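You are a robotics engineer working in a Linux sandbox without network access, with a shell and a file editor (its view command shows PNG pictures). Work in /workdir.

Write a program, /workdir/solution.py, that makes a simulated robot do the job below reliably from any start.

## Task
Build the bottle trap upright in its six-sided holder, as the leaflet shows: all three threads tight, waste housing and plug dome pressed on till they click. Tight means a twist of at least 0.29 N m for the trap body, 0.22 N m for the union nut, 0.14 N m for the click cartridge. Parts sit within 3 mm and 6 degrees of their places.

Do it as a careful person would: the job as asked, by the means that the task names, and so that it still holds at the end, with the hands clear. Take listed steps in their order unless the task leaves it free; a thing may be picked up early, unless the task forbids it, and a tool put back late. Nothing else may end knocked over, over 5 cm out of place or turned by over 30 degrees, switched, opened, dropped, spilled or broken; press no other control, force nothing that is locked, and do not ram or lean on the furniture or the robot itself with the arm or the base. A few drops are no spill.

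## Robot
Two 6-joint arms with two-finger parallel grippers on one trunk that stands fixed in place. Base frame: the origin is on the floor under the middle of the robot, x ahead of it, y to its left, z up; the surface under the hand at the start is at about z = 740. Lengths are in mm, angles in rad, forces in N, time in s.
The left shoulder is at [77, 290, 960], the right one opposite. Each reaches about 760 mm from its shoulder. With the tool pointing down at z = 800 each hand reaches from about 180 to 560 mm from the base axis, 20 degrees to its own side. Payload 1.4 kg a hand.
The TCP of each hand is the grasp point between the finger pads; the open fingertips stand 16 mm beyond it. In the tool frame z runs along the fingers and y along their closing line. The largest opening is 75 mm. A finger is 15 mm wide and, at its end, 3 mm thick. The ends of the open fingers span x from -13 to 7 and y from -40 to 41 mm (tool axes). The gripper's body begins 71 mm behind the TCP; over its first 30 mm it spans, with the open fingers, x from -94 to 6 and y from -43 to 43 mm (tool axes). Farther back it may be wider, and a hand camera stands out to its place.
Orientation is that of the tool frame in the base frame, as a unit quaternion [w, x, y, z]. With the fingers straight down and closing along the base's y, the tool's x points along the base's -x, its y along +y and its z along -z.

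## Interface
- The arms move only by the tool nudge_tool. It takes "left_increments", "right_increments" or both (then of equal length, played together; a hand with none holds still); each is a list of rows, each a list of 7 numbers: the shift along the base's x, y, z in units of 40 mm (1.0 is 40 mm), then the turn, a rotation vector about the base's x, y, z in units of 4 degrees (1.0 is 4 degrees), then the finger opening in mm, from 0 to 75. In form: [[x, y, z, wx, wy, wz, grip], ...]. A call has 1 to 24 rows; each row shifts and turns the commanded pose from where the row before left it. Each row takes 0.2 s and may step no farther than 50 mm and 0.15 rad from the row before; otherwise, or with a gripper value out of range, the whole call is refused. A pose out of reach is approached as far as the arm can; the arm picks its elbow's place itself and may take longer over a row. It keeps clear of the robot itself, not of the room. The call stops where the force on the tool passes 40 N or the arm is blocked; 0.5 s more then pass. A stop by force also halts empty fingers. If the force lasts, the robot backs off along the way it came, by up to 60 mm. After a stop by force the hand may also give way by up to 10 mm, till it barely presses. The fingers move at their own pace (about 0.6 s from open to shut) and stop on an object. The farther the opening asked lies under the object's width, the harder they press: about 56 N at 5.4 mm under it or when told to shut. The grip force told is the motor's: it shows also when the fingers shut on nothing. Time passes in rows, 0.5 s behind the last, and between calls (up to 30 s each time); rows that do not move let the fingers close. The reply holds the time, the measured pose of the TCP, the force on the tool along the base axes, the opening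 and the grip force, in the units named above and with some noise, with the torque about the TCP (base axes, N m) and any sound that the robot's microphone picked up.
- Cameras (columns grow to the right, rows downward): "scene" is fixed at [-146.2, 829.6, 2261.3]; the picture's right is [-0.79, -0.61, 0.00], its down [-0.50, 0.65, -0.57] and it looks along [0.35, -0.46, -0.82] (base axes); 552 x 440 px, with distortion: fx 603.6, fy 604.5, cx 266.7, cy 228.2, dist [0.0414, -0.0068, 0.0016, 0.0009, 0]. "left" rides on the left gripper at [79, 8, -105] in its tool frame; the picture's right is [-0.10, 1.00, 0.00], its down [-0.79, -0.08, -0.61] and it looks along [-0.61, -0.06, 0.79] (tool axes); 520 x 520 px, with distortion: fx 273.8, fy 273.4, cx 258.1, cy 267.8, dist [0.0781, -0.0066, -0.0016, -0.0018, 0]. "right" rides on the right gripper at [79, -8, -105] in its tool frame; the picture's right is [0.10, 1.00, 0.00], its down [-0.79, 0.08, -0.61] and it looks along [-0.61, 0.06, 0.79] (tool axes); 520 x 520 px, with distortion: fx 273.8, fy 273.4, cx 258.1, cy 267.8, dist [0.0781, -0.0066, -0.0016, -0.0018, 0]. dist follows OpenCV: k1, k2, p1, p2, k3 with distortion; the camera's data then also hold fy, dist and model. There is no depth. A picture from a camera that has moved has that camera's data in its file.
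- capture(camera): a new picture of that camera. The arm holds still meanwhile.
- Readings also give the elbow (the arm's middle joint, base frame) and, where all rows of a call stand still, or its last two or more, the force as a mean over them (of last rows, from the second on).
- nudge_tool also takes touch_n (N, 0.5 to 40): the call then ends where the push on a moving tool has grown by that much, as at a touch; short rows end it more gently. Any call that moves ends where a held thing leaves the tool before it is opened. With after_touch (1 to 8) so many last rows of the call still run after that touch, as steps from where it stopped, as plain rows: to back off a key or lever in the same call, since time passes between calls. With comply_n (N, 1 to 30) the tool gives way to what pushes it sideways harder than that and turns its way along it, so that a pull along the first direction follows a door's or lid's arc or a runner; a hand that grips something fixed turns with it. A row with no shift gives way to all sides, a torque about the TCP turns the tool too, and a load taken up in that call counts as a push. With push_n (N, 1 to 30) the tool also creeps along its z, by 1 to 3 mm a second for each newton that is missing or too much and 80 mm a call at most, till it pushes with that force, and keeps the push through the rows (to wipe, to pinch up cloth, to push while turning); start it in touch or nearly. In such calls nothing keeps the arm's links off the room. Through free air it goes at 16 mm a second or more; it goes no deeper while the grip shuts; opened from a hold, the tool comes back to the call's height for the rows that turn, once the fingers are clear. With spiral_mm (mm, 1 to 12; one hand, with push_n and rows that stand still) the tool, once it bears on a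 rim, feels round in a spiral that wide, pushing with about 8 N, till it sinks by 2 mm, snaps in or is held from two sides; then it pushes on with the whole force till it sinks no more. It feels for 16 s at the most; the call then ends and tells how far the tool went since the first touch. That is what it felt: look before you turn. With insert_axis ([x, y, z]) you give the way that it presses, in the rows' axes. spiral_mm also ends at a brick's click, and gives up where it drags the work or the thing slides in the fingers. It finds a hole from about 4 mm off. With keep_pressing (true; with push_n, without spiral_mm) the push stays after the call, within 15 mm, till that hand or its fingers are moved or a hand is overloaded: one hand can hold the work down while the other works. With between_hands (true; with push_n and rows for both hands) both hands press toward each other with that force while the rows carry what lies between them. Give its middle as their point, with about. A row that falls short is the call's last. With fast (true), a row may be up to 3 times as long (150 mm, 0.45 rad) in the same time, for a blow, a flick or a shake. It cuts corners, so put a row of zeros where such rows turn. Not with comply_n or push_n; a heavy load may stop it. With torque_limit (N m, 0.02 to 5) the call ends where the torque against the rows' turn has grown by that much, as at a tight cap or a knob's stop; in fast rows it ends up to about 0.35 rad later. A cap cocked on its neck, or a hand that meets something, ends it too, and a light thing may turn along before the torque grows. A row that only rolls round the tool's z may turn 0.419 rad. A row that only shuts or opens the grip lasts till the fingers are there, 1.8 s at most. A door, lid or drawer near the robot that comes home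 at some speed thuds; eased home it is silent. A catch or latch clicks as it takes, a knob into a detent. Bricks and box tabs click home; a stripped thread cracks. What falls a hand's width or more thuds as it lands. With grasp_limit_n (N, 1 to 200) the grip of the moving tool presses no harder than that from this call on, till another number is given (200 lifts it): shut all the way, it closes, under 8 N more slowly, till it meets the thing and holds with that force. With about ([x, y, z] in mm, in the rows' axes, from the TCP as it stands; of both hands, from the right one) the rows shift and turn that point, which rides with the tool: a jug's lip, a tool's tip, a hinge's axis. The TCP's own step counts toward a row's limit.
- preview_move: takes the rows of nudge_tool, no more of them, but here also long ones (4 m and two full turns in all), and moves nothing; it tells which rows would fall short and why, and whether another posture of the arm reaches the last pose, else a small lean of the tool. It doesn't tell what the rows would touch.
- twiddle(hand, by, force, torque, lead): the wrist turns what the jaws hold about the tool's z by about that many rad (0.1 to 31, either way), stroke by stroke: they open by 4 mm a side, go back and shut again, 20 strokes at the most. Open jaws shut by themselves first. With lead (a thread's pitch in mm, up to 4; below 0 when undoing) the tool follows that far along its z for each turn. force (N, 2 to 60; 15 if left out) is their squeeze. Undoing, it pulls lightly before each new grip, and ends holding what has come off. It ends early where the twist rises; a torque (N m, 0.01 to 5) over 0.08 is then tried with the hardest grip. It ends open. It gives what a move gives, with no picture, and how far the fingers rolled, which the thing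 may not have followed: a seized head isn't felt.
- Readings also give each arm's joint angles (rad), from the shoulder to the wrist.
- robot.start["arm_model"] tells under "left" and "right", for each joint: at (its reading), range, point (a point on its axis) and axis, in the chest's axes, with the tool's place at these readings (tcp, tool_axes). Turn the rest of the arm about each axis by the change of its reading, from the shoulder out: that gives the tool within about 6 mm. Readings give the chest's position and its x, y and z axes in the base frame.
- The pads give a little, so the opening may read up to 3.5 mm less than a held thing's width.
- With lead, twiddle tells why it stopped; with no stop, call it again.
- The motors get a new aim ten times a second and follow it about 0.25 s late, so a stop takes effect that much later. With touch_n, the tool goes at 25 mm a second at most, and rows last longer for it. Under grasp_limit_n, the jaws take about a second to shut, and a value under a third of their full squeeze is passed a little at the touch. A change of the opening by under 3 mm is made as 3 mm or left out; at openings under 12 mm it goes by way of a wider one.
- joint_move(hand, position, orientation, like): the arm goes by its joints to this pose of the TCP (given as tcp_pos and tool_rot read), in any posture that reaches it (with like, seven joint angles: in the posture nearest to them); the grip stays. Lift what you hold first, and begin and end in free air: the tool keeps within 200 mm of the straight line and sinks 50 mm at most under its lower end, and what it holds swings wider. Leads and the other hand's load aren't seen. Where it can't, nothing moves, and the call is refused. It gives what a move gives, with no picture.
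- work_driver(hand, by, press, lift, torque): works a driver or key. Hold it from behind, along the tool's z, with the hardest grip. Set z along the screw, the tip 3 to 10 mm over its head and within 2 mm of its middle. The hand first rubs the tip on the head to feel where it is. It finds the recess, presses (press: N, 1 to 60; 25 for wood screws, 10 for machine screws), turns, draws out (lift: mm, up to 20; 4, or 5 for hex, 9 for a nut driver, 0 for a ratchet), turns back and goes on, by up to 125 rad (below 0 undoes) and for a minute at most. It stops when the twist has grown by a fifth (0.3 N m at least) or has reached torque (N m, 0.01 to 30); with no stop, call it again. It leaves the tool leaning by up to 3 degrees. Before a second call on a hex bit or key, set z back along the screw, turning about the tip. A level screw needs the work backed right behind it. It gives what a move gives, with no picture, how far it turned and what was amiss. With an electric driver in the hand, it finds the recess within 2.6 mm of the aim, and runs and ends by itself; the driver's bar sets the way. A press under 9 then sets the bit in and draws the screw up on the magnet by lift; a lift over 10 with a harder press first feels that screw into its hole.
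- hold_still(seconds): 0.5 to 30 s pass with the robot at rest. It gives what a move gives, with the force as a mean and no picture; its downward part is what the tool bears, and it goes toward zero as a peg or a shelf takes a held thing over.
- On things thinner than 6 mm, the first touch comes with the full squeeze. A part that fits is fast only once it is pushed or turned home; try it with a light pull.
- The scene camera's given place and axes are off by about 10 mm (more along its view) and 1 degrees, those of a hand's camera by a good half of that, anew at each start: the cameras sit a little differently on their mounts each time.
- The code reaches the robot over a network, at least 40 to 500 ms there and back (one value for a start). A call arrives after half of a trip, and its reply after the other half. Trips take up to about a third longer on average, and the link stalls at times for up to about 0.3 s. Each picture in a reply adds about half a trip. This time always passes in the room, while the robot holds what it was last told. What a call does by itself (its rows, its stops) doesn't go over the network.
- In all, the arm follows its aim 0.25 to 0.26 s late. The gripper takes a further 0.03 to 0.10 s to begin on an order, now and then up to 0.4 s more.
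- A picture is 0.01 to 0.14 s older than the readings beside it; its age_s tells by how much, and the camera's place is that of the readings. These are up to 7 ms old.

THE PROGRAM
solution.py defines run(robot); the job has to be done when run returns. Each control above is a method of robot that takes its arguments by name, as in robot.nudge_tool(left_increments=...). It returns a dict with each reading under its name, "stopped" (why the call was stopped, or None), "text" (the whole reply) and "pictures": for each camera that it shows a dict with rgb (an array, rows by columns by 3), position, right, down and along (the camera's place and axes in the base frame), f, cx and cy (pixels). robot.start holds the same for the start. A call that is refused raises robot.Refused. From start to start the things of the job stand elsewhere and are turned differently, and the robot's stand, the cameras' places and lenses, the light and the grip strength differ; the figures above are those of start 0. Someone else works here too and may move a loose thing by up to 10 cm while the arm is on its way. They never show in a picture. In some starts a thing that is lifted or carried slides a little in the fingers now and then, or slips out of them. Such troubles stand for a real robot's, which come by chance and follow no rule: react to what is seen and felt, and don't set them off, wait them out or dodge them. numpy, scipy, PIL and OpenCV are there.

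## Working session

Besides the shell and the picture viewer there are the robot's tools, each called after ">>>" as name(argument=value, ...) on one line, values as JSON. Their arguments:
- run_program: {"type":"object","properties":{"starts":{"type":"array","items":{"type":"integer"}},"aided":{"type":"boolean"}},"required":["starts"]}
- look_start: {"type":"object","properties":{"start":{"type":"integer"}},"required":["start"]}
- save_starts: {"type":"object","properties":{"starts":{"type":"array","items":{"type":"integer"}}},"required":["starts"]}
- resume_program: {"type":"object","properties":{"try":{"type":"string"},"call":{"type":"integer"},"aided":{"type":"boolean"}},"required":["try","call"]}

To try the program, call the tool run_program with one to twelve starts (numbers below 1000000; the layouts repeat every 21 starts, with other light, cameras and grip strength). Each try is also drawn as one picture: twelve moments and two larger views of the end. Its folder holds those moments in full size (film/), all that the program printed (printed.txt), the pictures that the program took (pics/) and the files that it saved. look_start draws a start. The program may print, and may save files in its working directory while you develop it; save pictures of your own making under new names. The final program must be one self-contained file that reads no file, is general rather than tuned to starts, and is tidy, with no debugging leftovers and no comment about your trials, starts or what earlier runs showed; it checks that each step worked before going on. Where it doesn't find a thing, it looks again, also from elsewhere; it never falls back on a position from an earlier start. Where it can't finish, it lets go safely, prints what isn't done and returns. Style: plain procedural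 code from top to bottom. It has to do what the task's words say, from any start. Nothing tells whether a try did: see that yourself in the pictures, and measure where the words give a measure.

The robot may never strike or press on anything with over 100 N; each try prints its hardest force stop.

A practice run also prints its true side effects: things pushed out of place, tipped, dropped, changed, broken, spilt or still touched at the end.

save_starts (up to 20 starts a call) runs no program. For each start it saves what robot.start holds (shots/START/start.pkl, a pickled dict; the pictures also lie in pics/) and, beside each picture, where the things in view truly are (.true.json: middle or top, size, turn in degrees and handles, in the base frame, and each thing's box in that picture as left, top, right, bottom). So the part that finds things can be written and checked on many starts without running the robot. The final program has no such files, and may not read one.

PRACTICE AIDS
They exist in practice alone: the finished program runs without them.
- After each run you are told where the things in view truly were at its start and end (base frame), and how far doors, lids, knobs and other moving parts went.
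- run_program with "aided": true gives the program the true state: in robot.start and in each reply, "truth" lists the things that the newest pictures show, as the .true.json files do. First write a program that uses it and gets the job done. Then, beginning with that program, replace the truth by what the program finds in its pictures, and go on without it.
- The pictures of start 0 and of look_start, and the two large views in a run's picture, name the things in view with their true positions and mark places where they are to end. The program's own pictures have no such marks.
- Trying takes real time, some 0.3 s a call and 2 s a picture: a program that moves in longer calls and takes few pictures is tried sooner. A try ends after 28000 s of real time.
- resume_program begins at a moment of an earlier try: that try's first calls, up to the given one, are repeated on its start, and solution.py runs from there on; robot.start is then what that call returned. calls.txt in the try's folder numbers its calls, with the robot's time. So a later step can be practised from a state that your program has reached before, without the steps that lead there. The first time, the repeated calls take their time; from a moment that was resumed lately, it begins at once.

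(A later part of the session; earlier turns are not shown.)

```bash
cd /workdir/dev; wc -l src/*.py; cat src/10_math.py src/20_arm.py src/30_move.py src/40_see.py
```

```text
    91 src/10_math.py
   115 src/20_arm.py
   214 src/30_move.py
   238 src/40_see.py
    49 src/45_shapes.py
    75 src/46_parts.py
   131 src/50_fixed.py
    56 src/55_world.py
   138 src/60_cal.py
    34 src/65_survey.py
   165 src/66_find.py
   186 src/70_grasp.py
   184 src/75_handle.py
    41 src/80_press.py
   120 src/85_screw.py
   342 src/90_steps.py
  2179 total
"""Builds the bottle trap in its holder, step by step as the leaflet shows.

Lengths are in mm, angles in rad. A pose is a pair (place, rotation matrix) in the base frame.
"""
from types import SimpleNamespace

import cv2
import numpy as np
from scipy.spatial.distance import cdist
from scipy.spatial.transform import Rotation

TABLE = 740.0
SIDE = {"left": 1.0, "right": -1.0}
OTHER = {"left": "right", "right": "left"}
UP = np.array([0.0, 0.0, 1.0])
DOWN = np.diag([-1.0, 1.0, -1.0])
DEG = np.pi / 180

S = SimpleNamespace()  # what the program knows about the robot and the table


class Trouble(Exception):
    """A step did not work out."""


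# ---------------------------------------------------------------- geometry

def rx(a):
    c, s = np.cos(a), np.sin(a)
    return np.array([[1, 0, 0], [0, c, -s], [0, s, c]])


def ry(a):
    c, s = np.cos(a), np.sin(a)
    return np.array([[c, 0, s], [0, 1, 0], [-s, 0, c]])


def rz(a):
    c, s = np.cos(a), np.sin(a)
    return np.array([[c, -s, 0], [s, c, 0], [0, 0, 1]])


def turn(vector):
    return cv2.Rodrigues(np.asarray(vector, float))[0]


def turn_vector(R):
    return Rotation.from_matrix(R).as_rotvec()


def norm(v):
    return np.linalg.norm(v, axis=-1)


def unit(v):
    return v / np.maximum(norm(v), 1e-9)[..., None]


def wrap(a, period=2 * np.pi):
    return (a + period / 2) % period - period / 2


def bearing(v):
    return np.arctan2(v[1], v[0])


def level(a):
    return np.array([np.cos(a), np.sin(a), 0.0])


def swing(a, b):
    """The shortest turn that takes direction a to direction b."""
    axis = np.cross(a, b)
    return turn(unit(axis) * np.arctan2(norm(axis), a @ b))


def compose(a, b):
    return a[0] + a[1] @ b[0], a[1] @ b[1]


def invert(a):
    return -a[1].T @ a[0], a[1].T


def place(pose, points):
    return np.asarray(points, float) @ pose[1].T + pose[0]


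def tool(heading, tilt):
    """Fingers closing level, leaning from straight down toward the heading."""
    return rz(heading) @ ry(-tilt) @ DOWN
# ---------------------------------------------------------------- the arms

JOINT_LOW = np.array([-2.58, -1.53, 0.36, -1.535, 0.035, -2.059])
JOINT_HIGH = np.array([2.58, 2.05, 3.05, 1.535, 3.106, 2.059])
BACKLASH = 0.085 * DEG  # to either side, in the first joint
BENT_ELBOW = 0.75  # with a straighter elbow the readings can't be trusted
UPPER_ARM, FOREARM, FOREARM_BEND = 264.0, 252.24, 0.2402
WRIST_TO_TCP = np.array([44.0, 0.0, 166.3])
# An arm's errors: joint offsets, give under weight, play of the wrist joints, the camera's mount, the arm's foot.
OFFSETS, GIVE, PLAY, MOUNT, FOOT = slice(0, 6), slice(6, 11), slice(11, 14), slice(14, 20), slice(20, 25)
ERROR_USUAL = np.r_[[0] * 6, 0.04, 0.05, 0.3, 0.5, 0.27, 0.1, 0.1, 0.25, [0] * 11] * DEG
ERROR_SPREAD = np.r_[np.array([0.6, 0.6, 0.6, 3, 3, 3, 0.06, 0.1, 0.25, 0.5, 0.3, 0.07, 0.07, 0.15]) * DEG,
                     5.5, 3.5, 5.5, [0.35 * DEG] * 3, 20, 10, 10, 0.3 * DEG, 0.3 * DEG]


def shoulder(hand):
    return np.array([60.0, 300.0 * SIDE[hand], 960.0])


def links(hand, q):
    """The places of shoulder, elbow, forearm's end and wrist, and the tool's pose."""
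    s = SIDE[hand]
    column = rz(-s * q[0])
    upper = column @ ry(q[1])
    fore = upper @ ry(q[2] - np.pi / 2)
    wrist = fore @ ry(q[3] - np.pi / 2)
    R = wrist @ rx(s * (q[4] - np.pi / 2)) @ rz(s * q[5]) @ DOWN
    steps = [shoulder(hand) + 20 * column[:, 0], UPPER_ARM * upper[:, 2], fore @ [245, 0, 60], -74 * wrist[:, 2]]
    points = np.cumsum(steps, 0)
    return points, (points[3] + R @ WRIST_TO_TCP, R)


def forward(hand, q):
    return links(hand, q)[1]


def inverse(hand, pose, loose=False):
    """The joint angles for a tool pose; None beyond the arm's length, unless loose."""
    s = SIDE[hand]
    wrist = pose[0] - pose[1] @ WRIST_TO_TCP - shoulder(hand)
    column = bearing(wrist)
    M = rz(-column) @ pose[1] @ DOWN
    pitch = np.arctan2(M[0, 2], M[2, 2])
    x = np.hypot(wrist[0], wrist[1]) - 20 + 74 * np.sin(pitch)
    z = wrist[2] + 74 * np.cos(pitch)
    c = (x * x + z * z - UPPER_ARM ** 2 - FOREARM ** 2) / (2 * UPPER_ARM * FOREARM)
    if abs(c) > 1 and not loose:
        return None
    bend = np.arccos(np.clip(c, -1, 1))
    q1 = np.arctan2(x, z) - np.arctan2(FOREARM * np.sin(bend), UPPER_ARM + FOREARM * np.cos(bend))
    q2 = bend + FOREARM_BEND
    return np.array([-s * column, q1, q2, pitch - q1 - q2 + np.pi,
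                     np.pi / 2 - s * np.arcsin(np.clip(M[1, 2], -1, 1)), s * np.arctan2(M[1, 0], M[1, 1])])


def weight_torques(hand, q):
    """Roughly what the arm's own weight puts on its joints, in N m."""
    s = SIDE[hand]
    points, pose = links(hand, q)
    across = rz(-s * q[0])[:, 1]
    masses = [(1.47, (points[0] + points[1]) / 2), (0.98, (points[1] + points[2]) / 2),
              (0.47, (points[2] + points[3]) / 2), (0.40, points[3]), (0.75, place(pose, [-36, 0, -100]))]
    axes = [across, across, across, s * unit(np.cross(across, -pose[1][:, 2])), -s * pose[1][:, 2]]
    pivots = [points[0], points[1], points[2], points[3], points[3]]
    torques = [0.0]
    for k, (axis, pivot) in enumerate(zip(axes, pivots)):
        lever = sum(m * (at - pivot) for m, at in masses[k:])
        torques.append(0.00981 * (lever[0] * axis[1] - lever[1] * axis[0]))
    return np.array(torques)


def joint_errors(torques, errors):
    play = np.r_[0, 0, 0, errors[PLAY]] * np.tanh(torques / 0.05)
    return errors[OFFSETS] + np.r_[0, errors[GIVE]] * torques + play


def foot_error(hand, errors):
    R = turn([*errors[FOOT][3:], 0])
    return errors[FOOT][:3] + shoulder(hand) - R @ shoulder(hand), R


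def real_pose(hand, q, errors, torques=None):
    """Where the tool really is when the motors read these angles."""
    torques = weight_torques(hand, q) if torques is None else torques
    return compose(foot_error(hand, errors), forward(hand, q + joint_errors(torques, errors)))


def true_pose(hand, read):
    return real_pose(hand, inverse(hand, read, loose=True), S.errors[hand])


def motor_joints(hand, pose):
    """The motor angles that really put the tool at this pose."""
    errors = S.errors[hand]
    real = inverse(hand, compose(invert(foot_error(hand, errors)), pose), loose=True)
    q = real - errors[OFFSETS]
    for _ in range(2):
        q = real - joint_errors(weight_torques(hand, q), errors)
    return q


def slack(hand, pose, elbow=BENT_ELBOW):
    """How far the nearest joint is from its limit at this pose; negative out of reach."""
    real = inverse(hand, pose)
    q = None if real is None else inverse(hand, (pose[0] - S.errors[hand][FOOT][:3], pose[1]))
    if q is None:
        return -1.0
    q = q - S.errors[hand][OFFSETS]
    return min((q - JOINT_LOW).min(), (JOINT_HIGH - q).min(), real[2] - elbow)


def mount(hand, errors=None):
    """The hand camera's pose in the tool frame, as it is given or with an arm's errors."""
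    at, R = S.given_mount[hand]
    return (at, R) if errors is None else (at + errors[MOUNT][:3], turn(errors[MOUNT][3:]) @ R)
# ---------------------------------------------------------------- keeping clear of things

# Balls (x, y, z, radius) that cover a shut finger and the rest of the hand, in the tool frame.
FINGER_BALLS = np.array([[4.5, 1.5, 13.5, 2], [-3, 1.5, 13.5, 2], [4, 2.3, 6, 2.6], [-10, 2, 6, 2.4], [4, 2.8, -3, 3], [-18, 2.8, -3, 3],
                         [3, 4, -12, 4], [-11, 4, -12, 4], [-25, 4, -12, 4], [1, 7, -26, 7], [-17, 7, -26, 7], [-36, 7, -26, 7],
                         [-2, 11, -42, 10], [-26, 11, -42, 10], [-46, 10, -30, 10], [-60, 13, -40, 15],
                         [-5, 13, -60, 13], [-36, 13, -60, 13], [-62, 13, -60, 13], [-82, 13, -66, 16]])
HAND_BALLS = np.array([[x, y, -82, 16] for x in (-9, -44, -80) for y in (-30, 0, 30)]
                      + [[-44, 0, -115, 36], [-44, 0, -160, 38], [-44, 0, -200, 40], [-80, 0, -102, 15]]
                      + [[10, 0, -124, 10], [35, 0, -122, 10], [60, 0, -120, 10]])


def hand_balls(hand, gap, spare=0.0):
    """Balls that cover a hand, with some room to spare round all but the fingers."""
    cameras = [[*(lens - 14 * axes[:, 2]), 17] for lens, axes in (mount(hand), mount(hand, S.errors[hand]))]
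    fingers = [(FINGER_BALLS + [0, gap / 2, 0, 0]) * [1, side, 1, 1] for side in (1, -1)]
    return np.vstack(fingers + [np.vstack([HAND_BALLS, cameras]) + [0, 0, 0, spare]])


def arm_balls(hand, pose, balls):
    """Balls that ride with the tool, put into the base frame, and those of the forearm and of the motor that stands out from the wrist."""
    _, elbow, forearm, wrist = links(hand, inverse(hand, pose, loose=True))[0]
    outward = unit(np.cross(np.cross(UP, wrist - shoulder(hand)), forearm - wrist))
    own = [[*at, 40] for at in np.linspace(elbow, forearm, 5)] + [[*(wrist + 63 * outward), 44]]
    return np.vstack([np.c_[place(pose, balls[:, :3]), balls[:, 3]], own])


def surroundings(blocks, table=True):
    """A function that tells how near some balls come to the table or to blocks (pose, half size, rounded or not)."""
    middles, axes = np.array([b[0][0] for b in blocks], float), np.array([b[0][1] for b in blocks])
    halves, rounded = np.array([b[1] for b in blocks], float), np.array([b[2] for b in blocks])

    def nearest(balls):
        out = np.abs((balls[:, :3] - middles[:, None]) @ axes)
        out[rounded, :, 0], out[rounded, :, 1] = norm(out[rounded, :, :2]), 0
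        out -= halves[:, None]
        distance = (norm(np.maximum(out, 0)) + np.minimum(out.max(-1), 0)).min(0)
        return ((np.minimum(distance, balls[:, 2] - TABLE) if table else distance) - balls[:, 3]).min()
    return nearest


def apart(balls, others):
    return (cdist(balls[:, :3], others[:, :3]) - others[:, 3] - balls[:, 3:]).min()


def room_for(hand):
    """A function that tells how near the arm, with what it holds, comes to anything at a pose of its tool."""
    other = OTHER[hand]
    its_balls = arm_balls(other, aim(other), hand_balls(other, S.grip[other]))
    own = hand_balls(hand, S.gap[hand])
    if hand in S.hold:
        own = np.vstack([own, part_balls(S.hold[hand].name, S.hold[hand].pose)])
    nearest = surroundings(obstacles())

    def room(pose):
        balls = arm_balls(hand, pose, own)
        return min(nearest(balls), apart(balls, its_balls) - 15)
    return room


# ---------------------------------------------------------------- moving

def read_pose(reply, hand):
    w, x, y, z = reply[hand + "_tool_rot"]
    return np.array(reply[hand + "_tcp_pos"], float), Rotation.from_quat([x, y, z, w]).as_matrix()


def with_backlash(hand, read):
    """A read pose, turned by what the first joint's link trails its motor."""
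    R = rz(S.trail[hand])
    return shoulder(hand) + R @ (read[0] - shoulder(hand)), R @ read[1]


def note(reply):
    S.reply = reply
    for hand in SIDE:
        read = read_pose(reply, hand)
        motor = bearing(place(read, -WRIST_TO_TCP) - shoulder(hand))
        S.trail[hand] = np.clip(S.trail[hand] + S.motor.get(hand, motor) - motor, -BACKLASH, BACKLASH)
        S.motor[hand], S.read[hand], S.gap[hand] = motor, with_backlash(hand, read), reply[hand + "_finger_gap"]
    return reply


def here(hand):
    return true_pose(hand, S.read[hand])


def aim(hand):
    return true_pose(hand, S.command[hand])


def send(hand, path, make_room=True, **options):
    """Plays a path of motor poses with the grip that is set; gives the last reply. An idle hand that bars the way is parked."""
    for first in range(0, len(path), 24):
        rows = []
        for pose in path[first:first + 24]:
            before = S.command[hand]
            rows.append([*((pose[0] - before[0]) / 40), *(turn_vector(pose[1] @ before[1].T) / (4 * DEG)), S.grip[hand]])
            S.command[hand] = pose
        reply = note(S.robot.nudge_tool(**{hand + "_increments": np.array(rows).tolist()}, **options))
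        ended = reply["stopped"] or "out of reach" in reply["text"]
        if ended:
            S.command[hand] = S.read[hand]
        if hand in S.hold and (S.gap[hand] < 0.3 * S.hold[hand].width or "left the tool" in reply["text"]):
            S.lost_at, S.grip[hand] = place(here(hand), S.hold[hand].pose[0]), 75.0
            raise Trouble(f"the {S.hold.pop(hand).name} slipped out of the fingers")
        if "other arm" in reply["text"] and make_room and S.grip[OTHER[hand]]:
            park(OTHER[hand], False)
            rest = path[np.argmin([norm(pose[0] - S.read[hand][0]) + 100 * norm(turn_vector(pose[1] @ S.read[hand][1].T)) for pose in path]):]
            return send(hand, line_steps(S.command[hand], rest[0], 5) + rest[1:], False, **options)
        if ended:
            break
    return reply


def joint_steps(hand, start, goal, step=35.0):
    """Motor angles along the way from one posture to another, a row apart."""
    probe = [forward(hand, start + (goal - start) * u) for u in np.linspace(0, 1, 7)]
    length = 6 * max(max(norm(b[0] - a[0]) / step, norm(turn_vector(b[1] @ a[1].T)) / 0.125)
                     for a, b in zip(probe, probe[1:]))
    return np.linspace(start, goal, int(length) + 2)[1:]


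def line_steps(start, goal, step):
    """Poses along the straight way from one pose to another."""
    shift, turning = goal[0] - start[0], turn_vector(goal[1] @ start[1].T)
    rows = int(max(norm(shift) / step, norm(turning) / 0.1)) + 1
    return [(start[0] + shift * k / rows, turn(turning * k / rows) @ start[1]) for k in range(1, rows + 1)]


def follow(hand, poses, **options):
    return send(hand, [forward(hand, motor_joints(hand, pose)) for pose in poses], **options)


def go_straight(hand, pose, step=15.0, **options):
    return follow(hand, line_steps(aim(hand), pose, step), **options)


def shift_by(hand, shift, step=15.0, **options):
    at, R = aim(hand)
    return go_straight(hand, (at + shift, R), step, **options)


def set_grip(hand, opening, **options):
    S.grip[hand] = float(np.clip(opening, 0, 75))
    return send(hand, [S.command[hand]], **options)


def find_way(hand, start, goal):
    """Postures that lead from one to another clear of everything, or None. Trees of ways grow from both ends till they meet."""
    room_at = room_for(hand)

    def room(q):
        return room_at(real_pose(hand, q, S.errors[hand]))

    def free(a, b):
        return all(room(q) + 2 > min(25, *(there + 0.3 * norm(forward(hand, q)[0] - at) for there, at in ends))
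                   for q in joint_steps(hand, a, b, 20)[::-1])

    def nearest(ways, q):
        return min(ways, key=lambda way: norm((way[-1] - q) * [2, 2, 1.5, 1, 1, 0.7]))

    def cut_short(way):
< truncated lines 388-403 >
...s[k % 2].append(way + [stop])
            first, last = nearest(trees[0], stop), nearest(trees[1], stop)
            if free(first[-1], last[-1]):
                return cut_short(first + last[::-1])
    return None


def travel(hand, pose, make_room=True):
    """Takes the hand to a pose by a way that is clear; the other hand makes room if it has to."""
    if S.grip[hand] and abs(S.grip[hand] - S.gap[hand]) > 5:
        set_grip(hand, S.grip[hand])
    for _ in range(3):
        q = inverse(hand, S.command[hand], loose=True)
        way = find_way(hand, q, motor_joints(hand, pose))
        if way is None and make_room:
            park(OTHER[hand], False)
            way = find_way(hand, q, motor_joints(hand, pose))
        if way is None:
            raise Trouble(f"no clear way for the {hand} hand")
        path = [forward(hand, step) for a, b in zip([q, *way], way) for step in joint_steps(hand, a, b)]
        if send(hand, path, make_room)["stopped"]:
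            break
        miss = norm(here(hand)[0] - pose[0])
        if miss > 4.5:
            S.command[hand] = S.read[hand]
        if miss < 30:
            return go_straight(hand, pose) if miss > 4.5 else S.reply
    raise Trouble(f"the {hand} hand was stopped on its way")


def park(hand, make_room=True):
    pose = np.array([215, 470 * SIDE[hand], 1010.0]), tool(0.8 * SIDE[hand], 0.3)
    if S.watcher == hand:
        S.watcher = None
    if norm(aim(hand)[0] - pose[0]) > 25:
        travel(hand, pose, make_room)
# ---------------------------------------------------------------- pictures

# A shut finger in the tool frame: its outline as the hand's camera sees it, and convex pieces that cover it.
FINGER = np.array([[-43.1, 1.8, -28.8], [-18.4, 0.23, -0.3], [-4.4, 0.05, 14.8], [5.7, 0.23, 15.4],
                   [6.8, 2.47, 14.9], [6.8, 7.4, -12.3], [6.95, 22.5, -48.8]])
GRIPPER_PIECES = [np.vstack([FINGER[1:6], [[6.8, 0.6, -12.3], [-29, 0.9, -12.3]]]),
                  np.vstack([FINGER[[0, 5, 6]], [[6.8, 0.6, -12.3], [-29, 0.9, -12.3], [7, 25, -75], [7, 2, -75], [-75, 2, -60]]]),
                  np.array([[7, 25, -60], [7, -40, -60], [40, 25, -110], [40, -40, -110], [-80, 25, -60], [-80, -40, -60]])]
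FINGERS, COVERED = 1, 2  # marks for what hides a pixel


def given_pose(picture):
    u, _, vt = np.linalg.svd(np.array([picture["right"], picture["down"], picture["along"]], float).T)
    return np.array(picture["position"], float), u @ vt


def make_view(picture, hand=None):
    """A picture with its camera's true pose, what is hidden in it, and a store for images that are worked out from it."""
    view = SimpleNamespace(lens=picture, rgb=picture["rgb"], hand=hand, pose=given_pose(picture))
    view.hidden, view.store = np.zeros(view.rgb.shape[:2], np.uint8), {}
    if hand:
        view.read = with_backlash(hand, compose(view.pose, invert(mount(hand))))
        view.gap = S.gap[hand]
        locate_view(view)
    return view


def planes(view):
    """The colour planes in which edges are sought."""
    if "planes" not in view.store:
        red, green, blue = np.moveaxis(16 * np.sqrt(view.rgb.astype(np.float32) + 4), 2, 0)
        view.store["planes"] = cv2.GaussianBlur(np.dstack([(red + green + blue) / 3, 1.5 * (red - green), 0.4 * (red + green) - 0.8 * blue]), (0, 0), 0.6)
    return view.store["planes"]


def locate_view(view):
    view.tool = true_pose(view.hand, view.read)
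    view.pose = compose(view.tool, mount(view.hand, S.errors[view.hand]))
    view.hidden = np.zeros_like(view.hidden)
    for piece, mark in zip(GRIPPER_PIECES, (FINGERS, FINGERS, COVERED)):
        for side in (1, -1):
            hide(view, place(view.tool, (piece + [0, view.gap / 2, 0]) * [1, side, 1]), mark)


def hide_hand(view, hand, point):
    """Marks where the other hand's fingers stand in front of a point."""
    for side in (1, -1):
        pieces = [place(here(hand), (piece + [0, S.gap[hand] / 2, 0]) * [1, side, 1]) for piece in GRIPPER_PIECES]
        if norm((pieces[0][1] - view.pose[0])[:2]) < norm((point - view.pose[0])[:2]) + 5:
            for piece in pieces:
                hide(view, piece, COVERED, 3)


def hide(view, corners, mark, margin=2):
    """Marks the part of the picture that a convex thing covers."""
    between = np.vstack([(share * corners[:, None] + (1 - share) * corners).reshape(-1, 3) for share in (0.5, 0.7, 0.9)])
    between = between[(between - view.pose[0]) @ view.pose[1][:, 2] > 12]
    if len(between):
        hull = cv2.convexHull(np.round(np.clip(pixels(view, between), -3000, 3000)).astype(np.int32))
        cv2.fillConvexPoly(view.hidden, hull, mark)
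        cv2.polylines(view.hidden, [hull], True, mark, 2 * margin)


def look(camera):
    picture = S.robot.capture(camera=camera)["pictures"][camera]
    return make_view(picture, camera if camera in SIDE else None)


def lens_pixels(lens, points):
    depth = np.maximum(points[..., 2], 1e-3)
    x, y = points[..., 0] / depth, points[..., 1] / depth
    k1, k2, p1, p2 = lens.get("dist", [0] * 4)[:4]
    r2 = np.minimum(x * x + y * y, 4)
    k = 1 + k1 * r2 + k2 * r2 * r2
    return np.stack([lens["f"] * (x * k + 2 * p1 * x * y + p2 * (r2 + 2 * x * x)) + lens["cx"],
                     lens.get("fy", lens["f"]) * (y * k + p1 * (r2 + 2 * y * y) + 2 * p2 * x * y) + lens["cy"]], -1)


def pixels(view, points):
    return lens_pixels(view.lens, (np.asarray(points, float) - view.pose[0]) @ view.pose[1])


def sample(image, uv, blend=cv2.INTER_LINEAR):
    """The image at a grid or list of pixel places; zero outside."""
    if uv.ndim == 2:
        return sample(image, uv[None], blend)[0]
    return cv2.remap(image, np.clip(uv.astype(np.float32), -9, 9999), None, blend)


def in_sight(view, uv, between=False):
    """Which pixel places are in the picture and not hidden; the fingers don't hide what is between them."""
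    height, width = view.hidden.shape
    within = (np.abs(uv[..., 0] - width / 2) < width / 2 - 5) & (np.abs(uv[..., 1] - height / 2) < height / 2 - 5)
    return within & (sample(view.hidden, uv, cv2.INTER_NEAREST) <= FINGERS * between)


def trace(view, outline, pose):
    """An outline's points that a picture shows: in space, in pixels, their normals, and if they lie between the fingers."""
    points, tangents = outline(place(invert(pose), view.pose[0]))
    points = np.vstack([place(pose, points), view.pose[0] - view.pose[1][:, 2]])
    between = np.abs((points - view.tool[0]) @ view.tool[1][:, 1]) < view.gap / 2 + 1 if view.hand else np.zeros(len(points), bool)
    uv = pixels(view, points)
    seen = in_sight(view, uv, between) & ((points - view.pose[0]) @ view.pose[1][:, 2] > 20)
    along = unit(pixels(view, points[seen] + 0.05 * tangents[seen[:-1]] @ pose[1].T) - uv[seen])
    return points[seen], uv[seen], along[:, ::-1] * [-1, 1], between[seen]


def find_edges(view, uv, normals, reach, colour=None, between=np.zeros(1, bool)):
    """For each point, how far along its normal the best edge lies, and how clear that edge is."""
    steps = np.arange(-reach - 1.5, reach + 1.51, 0.5)
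    lines = uv[:, None] + steps[None, :, None] * normals[:, None]
    along = (normals[:, ::-1] * [1, -1])[:, None]
    profile = sum(sample(planes(view), lines + k * along) for k in (-1, 0, 1)) / 3
    change = profile[:, 2:] - profile[:, :-2]
    slope = norm(change) if colour is None else np.maximum(change @ colour, 0)
    steps = steps[1:-1]
    middle = slope[:, 1:-1]
    peak = (middle >= slope[:, :-2]) & (middle > slope[:, 2:]) & in_sight(view, lines[:, 2:-2], between[:, None])
    merit = peak * np.minimum(middle, 25) ** 0.7 * np.exp(-0.5 * (steps[1:-1] / (0.6 * reach)) ** 2)
    best = merit.argmax(1) + 1
    a, b, c = (slope[np.arange(len(uv)), best + k] for k in (-1, 0, 1))
    found = merit.max(1) > 0
    offset = steps[best] + 0.25 * (a - c) / np.minimum(a - 2 * b + c, -1e-6)
    return np.where(found, offset, 0), found * np.clip((b - 1.5) / 8, 0, 1)


def edge_terms(view, outline, pose, reach, colour=None):
    """An outline's misses in a picture, their weights, and how a shift and turn of the pose changes them."""
    points, uv, normals, between = trace(view, outline, pose)
    if not len(points):
        return np.zeros(0), np.zeros(0), np.zeros((0, 6))
    misses, weights = find_edges(view, uv, normals, reach, colour, between)
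    shift = np.stack([((pixels(view, points + 0.05 * e) - uv) * normals).sum(1) / 0.05 for e in np.eye(3)], 1)
    return misses, weights, np.hstack([shift, np.cross(points - pose[0], shift)])


def sight_lines(views, point):
    """The directions in which pictures aren't trusted: where both hands see a thing, its distance from each follows from the other's picture."""
    return [unit(point - view.pose[0]) * (len({view.hand for view in views}) > 1) for view in views]


def fit_pose(views, outline, pose, spread, reaches=(6, 4, 3, 2, 1.5), colour=None, centre=None, farther=0.0):
    """Moves a thing's pose till its outline lies on the pictures' edges.

    spread tells how far the pose may stray from centre (the first pose if left out): three shifts and
    three turns in the base axes, or their covariance. The fit's support is the share of the outline found.
    """
    centre = pose if centre is None else centre
    spread = np.asarray(spread, float)
    prior = np.eye(6 + len(views)) / 25
    prior[:6, :6] = np.diag(spread ** -2.0) if spread.ndim == 1 else np.linalg.inv(spread)
    sights, farther = sight_lines(views, pose[0]), farther + np.zeros(len(views))
    for reach in reaches:
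        terms = [edge_terms(view, outline, (pose[0] + by * sight, pose[1]), reach, colour) for view, sight, by in zip(views, sights, farther)]
        misses, weights, J = (np.concatenate(t) for t in zip(*terms))
        J = np.hstack([J, np.vstack([np.outer(t[2][:, :3] @ sight, own) for t, sight, own in zip(terms, sights, np.eye(len(views)))])])
        strayed = np.r_[pose[0] - centre[0], turn_vector(pose[1] @ centre[1].T), farther]
        step = 0 * strayed
        for scale in (reach, reach / 2, reach / 3, reach / 4):
            trust = weights / (1 + ((misses - J @ step) / scale) ** 2) ** 2 / max(reach / 2, 1.0) ** 2
            information = J.T @ (J * trust[:, None])
            step = np.linalg.solve(information + prior, J.T @ (trust * misses) - prior @ strayed)
        pose, farther = (pose[0] + step[:3], turn(step[3:6]) @ pose[1]), farther + step[6:]
    hits = np.sqrt(weights) * np.exp(-0.5 * ((misses - J @ step) / 0.6) ** 2)
    by_view = np.split(hits, np.cumsum([len(t[0]) for t in terms])[:-1])
    return SimpleNamespace(pose=pose, farther=farther, information=information[:6, :6], count=len(hits), support=hits.sum() / max(len(hits), 1),
                           least=min((part.mean() for part in by_view if len(part) > 10), default=0),
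                           strayed=(strayed + step) @ prior @ (strayed + step))


def edge_maps(view, blur):
    """How clear an edge there is at each pixel, for eight directions, stacked into one image; clutter counts against it."""
    if blur not in view.store:
        gx, gy = (cv2.Sobel(planes(view), cv2.CV_32F, k, 1 - k, scale=1 / 8) for k in (1, 0))
        xx, xy, yy = (gx * gx).sum(2), (gx * gy).sum(2), (gy * gy).sum(2)
        angle = np.arctan2(2 * xy, xx - yy) / 2
        slope = np.sqrt(np.hypot(2 * xy, xx - yy))
        grid = np.dstack(np.meshgrid(*(np.arange(n, dtype=np.float32) for n in slope.shape[::-1])))
        across = np.dstack([np.cos(angle), np.sin(angle)])
        crest = slope >= np.maximum(sample(slope, grid + across), sample(slope, grid - across))
        clear = crest * np.sqrt(np.clip((slope - 1.5) / 7, 0, 1))
        maps = [clear * np.cos(angle - k * np.pi / 8) ** 12 for k in range(8)]
        maps = [np.minimum(2.5 * blur * cv2.GaussianBlur(m, (0, 0), blur), 1) for m in np.float32(maps)]
        view.store[blur] = np.uint8(np.vstack([120 * (m + 1 - 0.7 * cv2.blur(m, (21, 21))) + 0.5 for m in maps]))
    return view.store[blur]


def scan(view, outline, pose, shifts, blur=1.0):
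    """For each shift of a thing, how much of its outline then lies on edges: the sum, and how many points show."""
    points, _, normals, between = trace(view, outline, pose)
    if not len(points):
        return np.zeros(len(shifts)), np.zeros(len(shifts))
    uv = lens_pixels(view.lens, np.float32((points - view.pose[0]) @ view.pose[1]) + np.float32(shifts @ view.pose[1])[:, None])
    seen = in_sight(view, uv, between)
    uv[..., 1] += view.hidden.shape[0] * (np.round(np.arctan2(normals[:, 1], normals[:, 0]) * 8 / np.pi) % 8)
    return (sample(edge_maps(view, blur), uv) * seen).sum(1) / 120 - seen.sum(1), seen.sum(1)


def peaks(scores, places, apart, count):
    """The indices of the best scores whose places lie apart."""
    scores, found = np.array(scores, float), []
    while len(found) < count and scores.max() > -np.inf:
        found.append(scores.argmax())
        scores[norm(places - places[found[-1]]) < apart] = -np.inf
    return found


def freeze(outline, pose, views):
    """An outline that stays as the cameras see it at this pose."""
    eyes = np.array([place(invert(pose), view.pose[0]) for view in views])
    shown = [outline(eye) for eye in eyes]
    return lambda eye: shown[norm(eyes - eye).argmin()]


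def locate(views, outline, guesses, spread):
    """Finds a thing within twice the spread (a covariance) of one of some guessed poses; the first is the likeliest."""
    sizes, axes = np.linalg.eigh(spread[:3, :3])
    pixel = min(norm(guesses[0][0] - view.pose[0]) / view.lens["f"] for view in views)
    for blur in (1.0, 1.5, 2.2, 3.2):
        step = 1.4 * blur * pixel
        counts = (2 * np.sqrt(sizes) / step).astype(int)
        if np.prod(2 * counts + 1) < min(5000, 15000 / len(guesses)):
            break
    shifts = np.stack(np.meshgrid(*(np.arange(-n, n + 1) * step for n in counts)), -1).reshape(-1, 3) @ axes.T
    penalty = 0.01 * (shifts @ np.linalg.inv(spread[:3, :3]) * shifts).sum(1)
    finds = []
    for guess in guesses:
        frozen = freeze(outline, guess, views)
        total, count = np.sum([scan(view, frozen, guess, shifts - np.outer(shifts @ sight, sight), blur)
                               for view, sight in zip(views, sight_lines(views, guess[0]))], 0)
        scores = total / max(count.max(), 1) - penalty
        finds += [(scores[k], guess, frozen, shifts[k], max(count.max(), 1)) for k in peaks(scores, shifts, 2.5 * step, 3)]
    fits = []
    for _, guess, frozen, shift, count in sorted(finds, key=lambda find: -find[0])[:min(2 + len(guesses), 8)]:
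        fit = fit_pose(views, frozen, (guess[0] + shift, guess[1]), spread, (2 + 2 * blur, 3, 2, 1.5), centre=guess)
        fits.append((fit.support * min(fit.count / count + 0.2, 1) - 0.01 * fit.strayed + 0.02 * (guess is guesses[0]), fit, guess))
    _, fit, guess = max(fits, key=lambda fit: fit[0])
    return fit_pose(views, outline, fit.pose, spread, (2, 1.5), centre=guess, farther=fit.farther)
```

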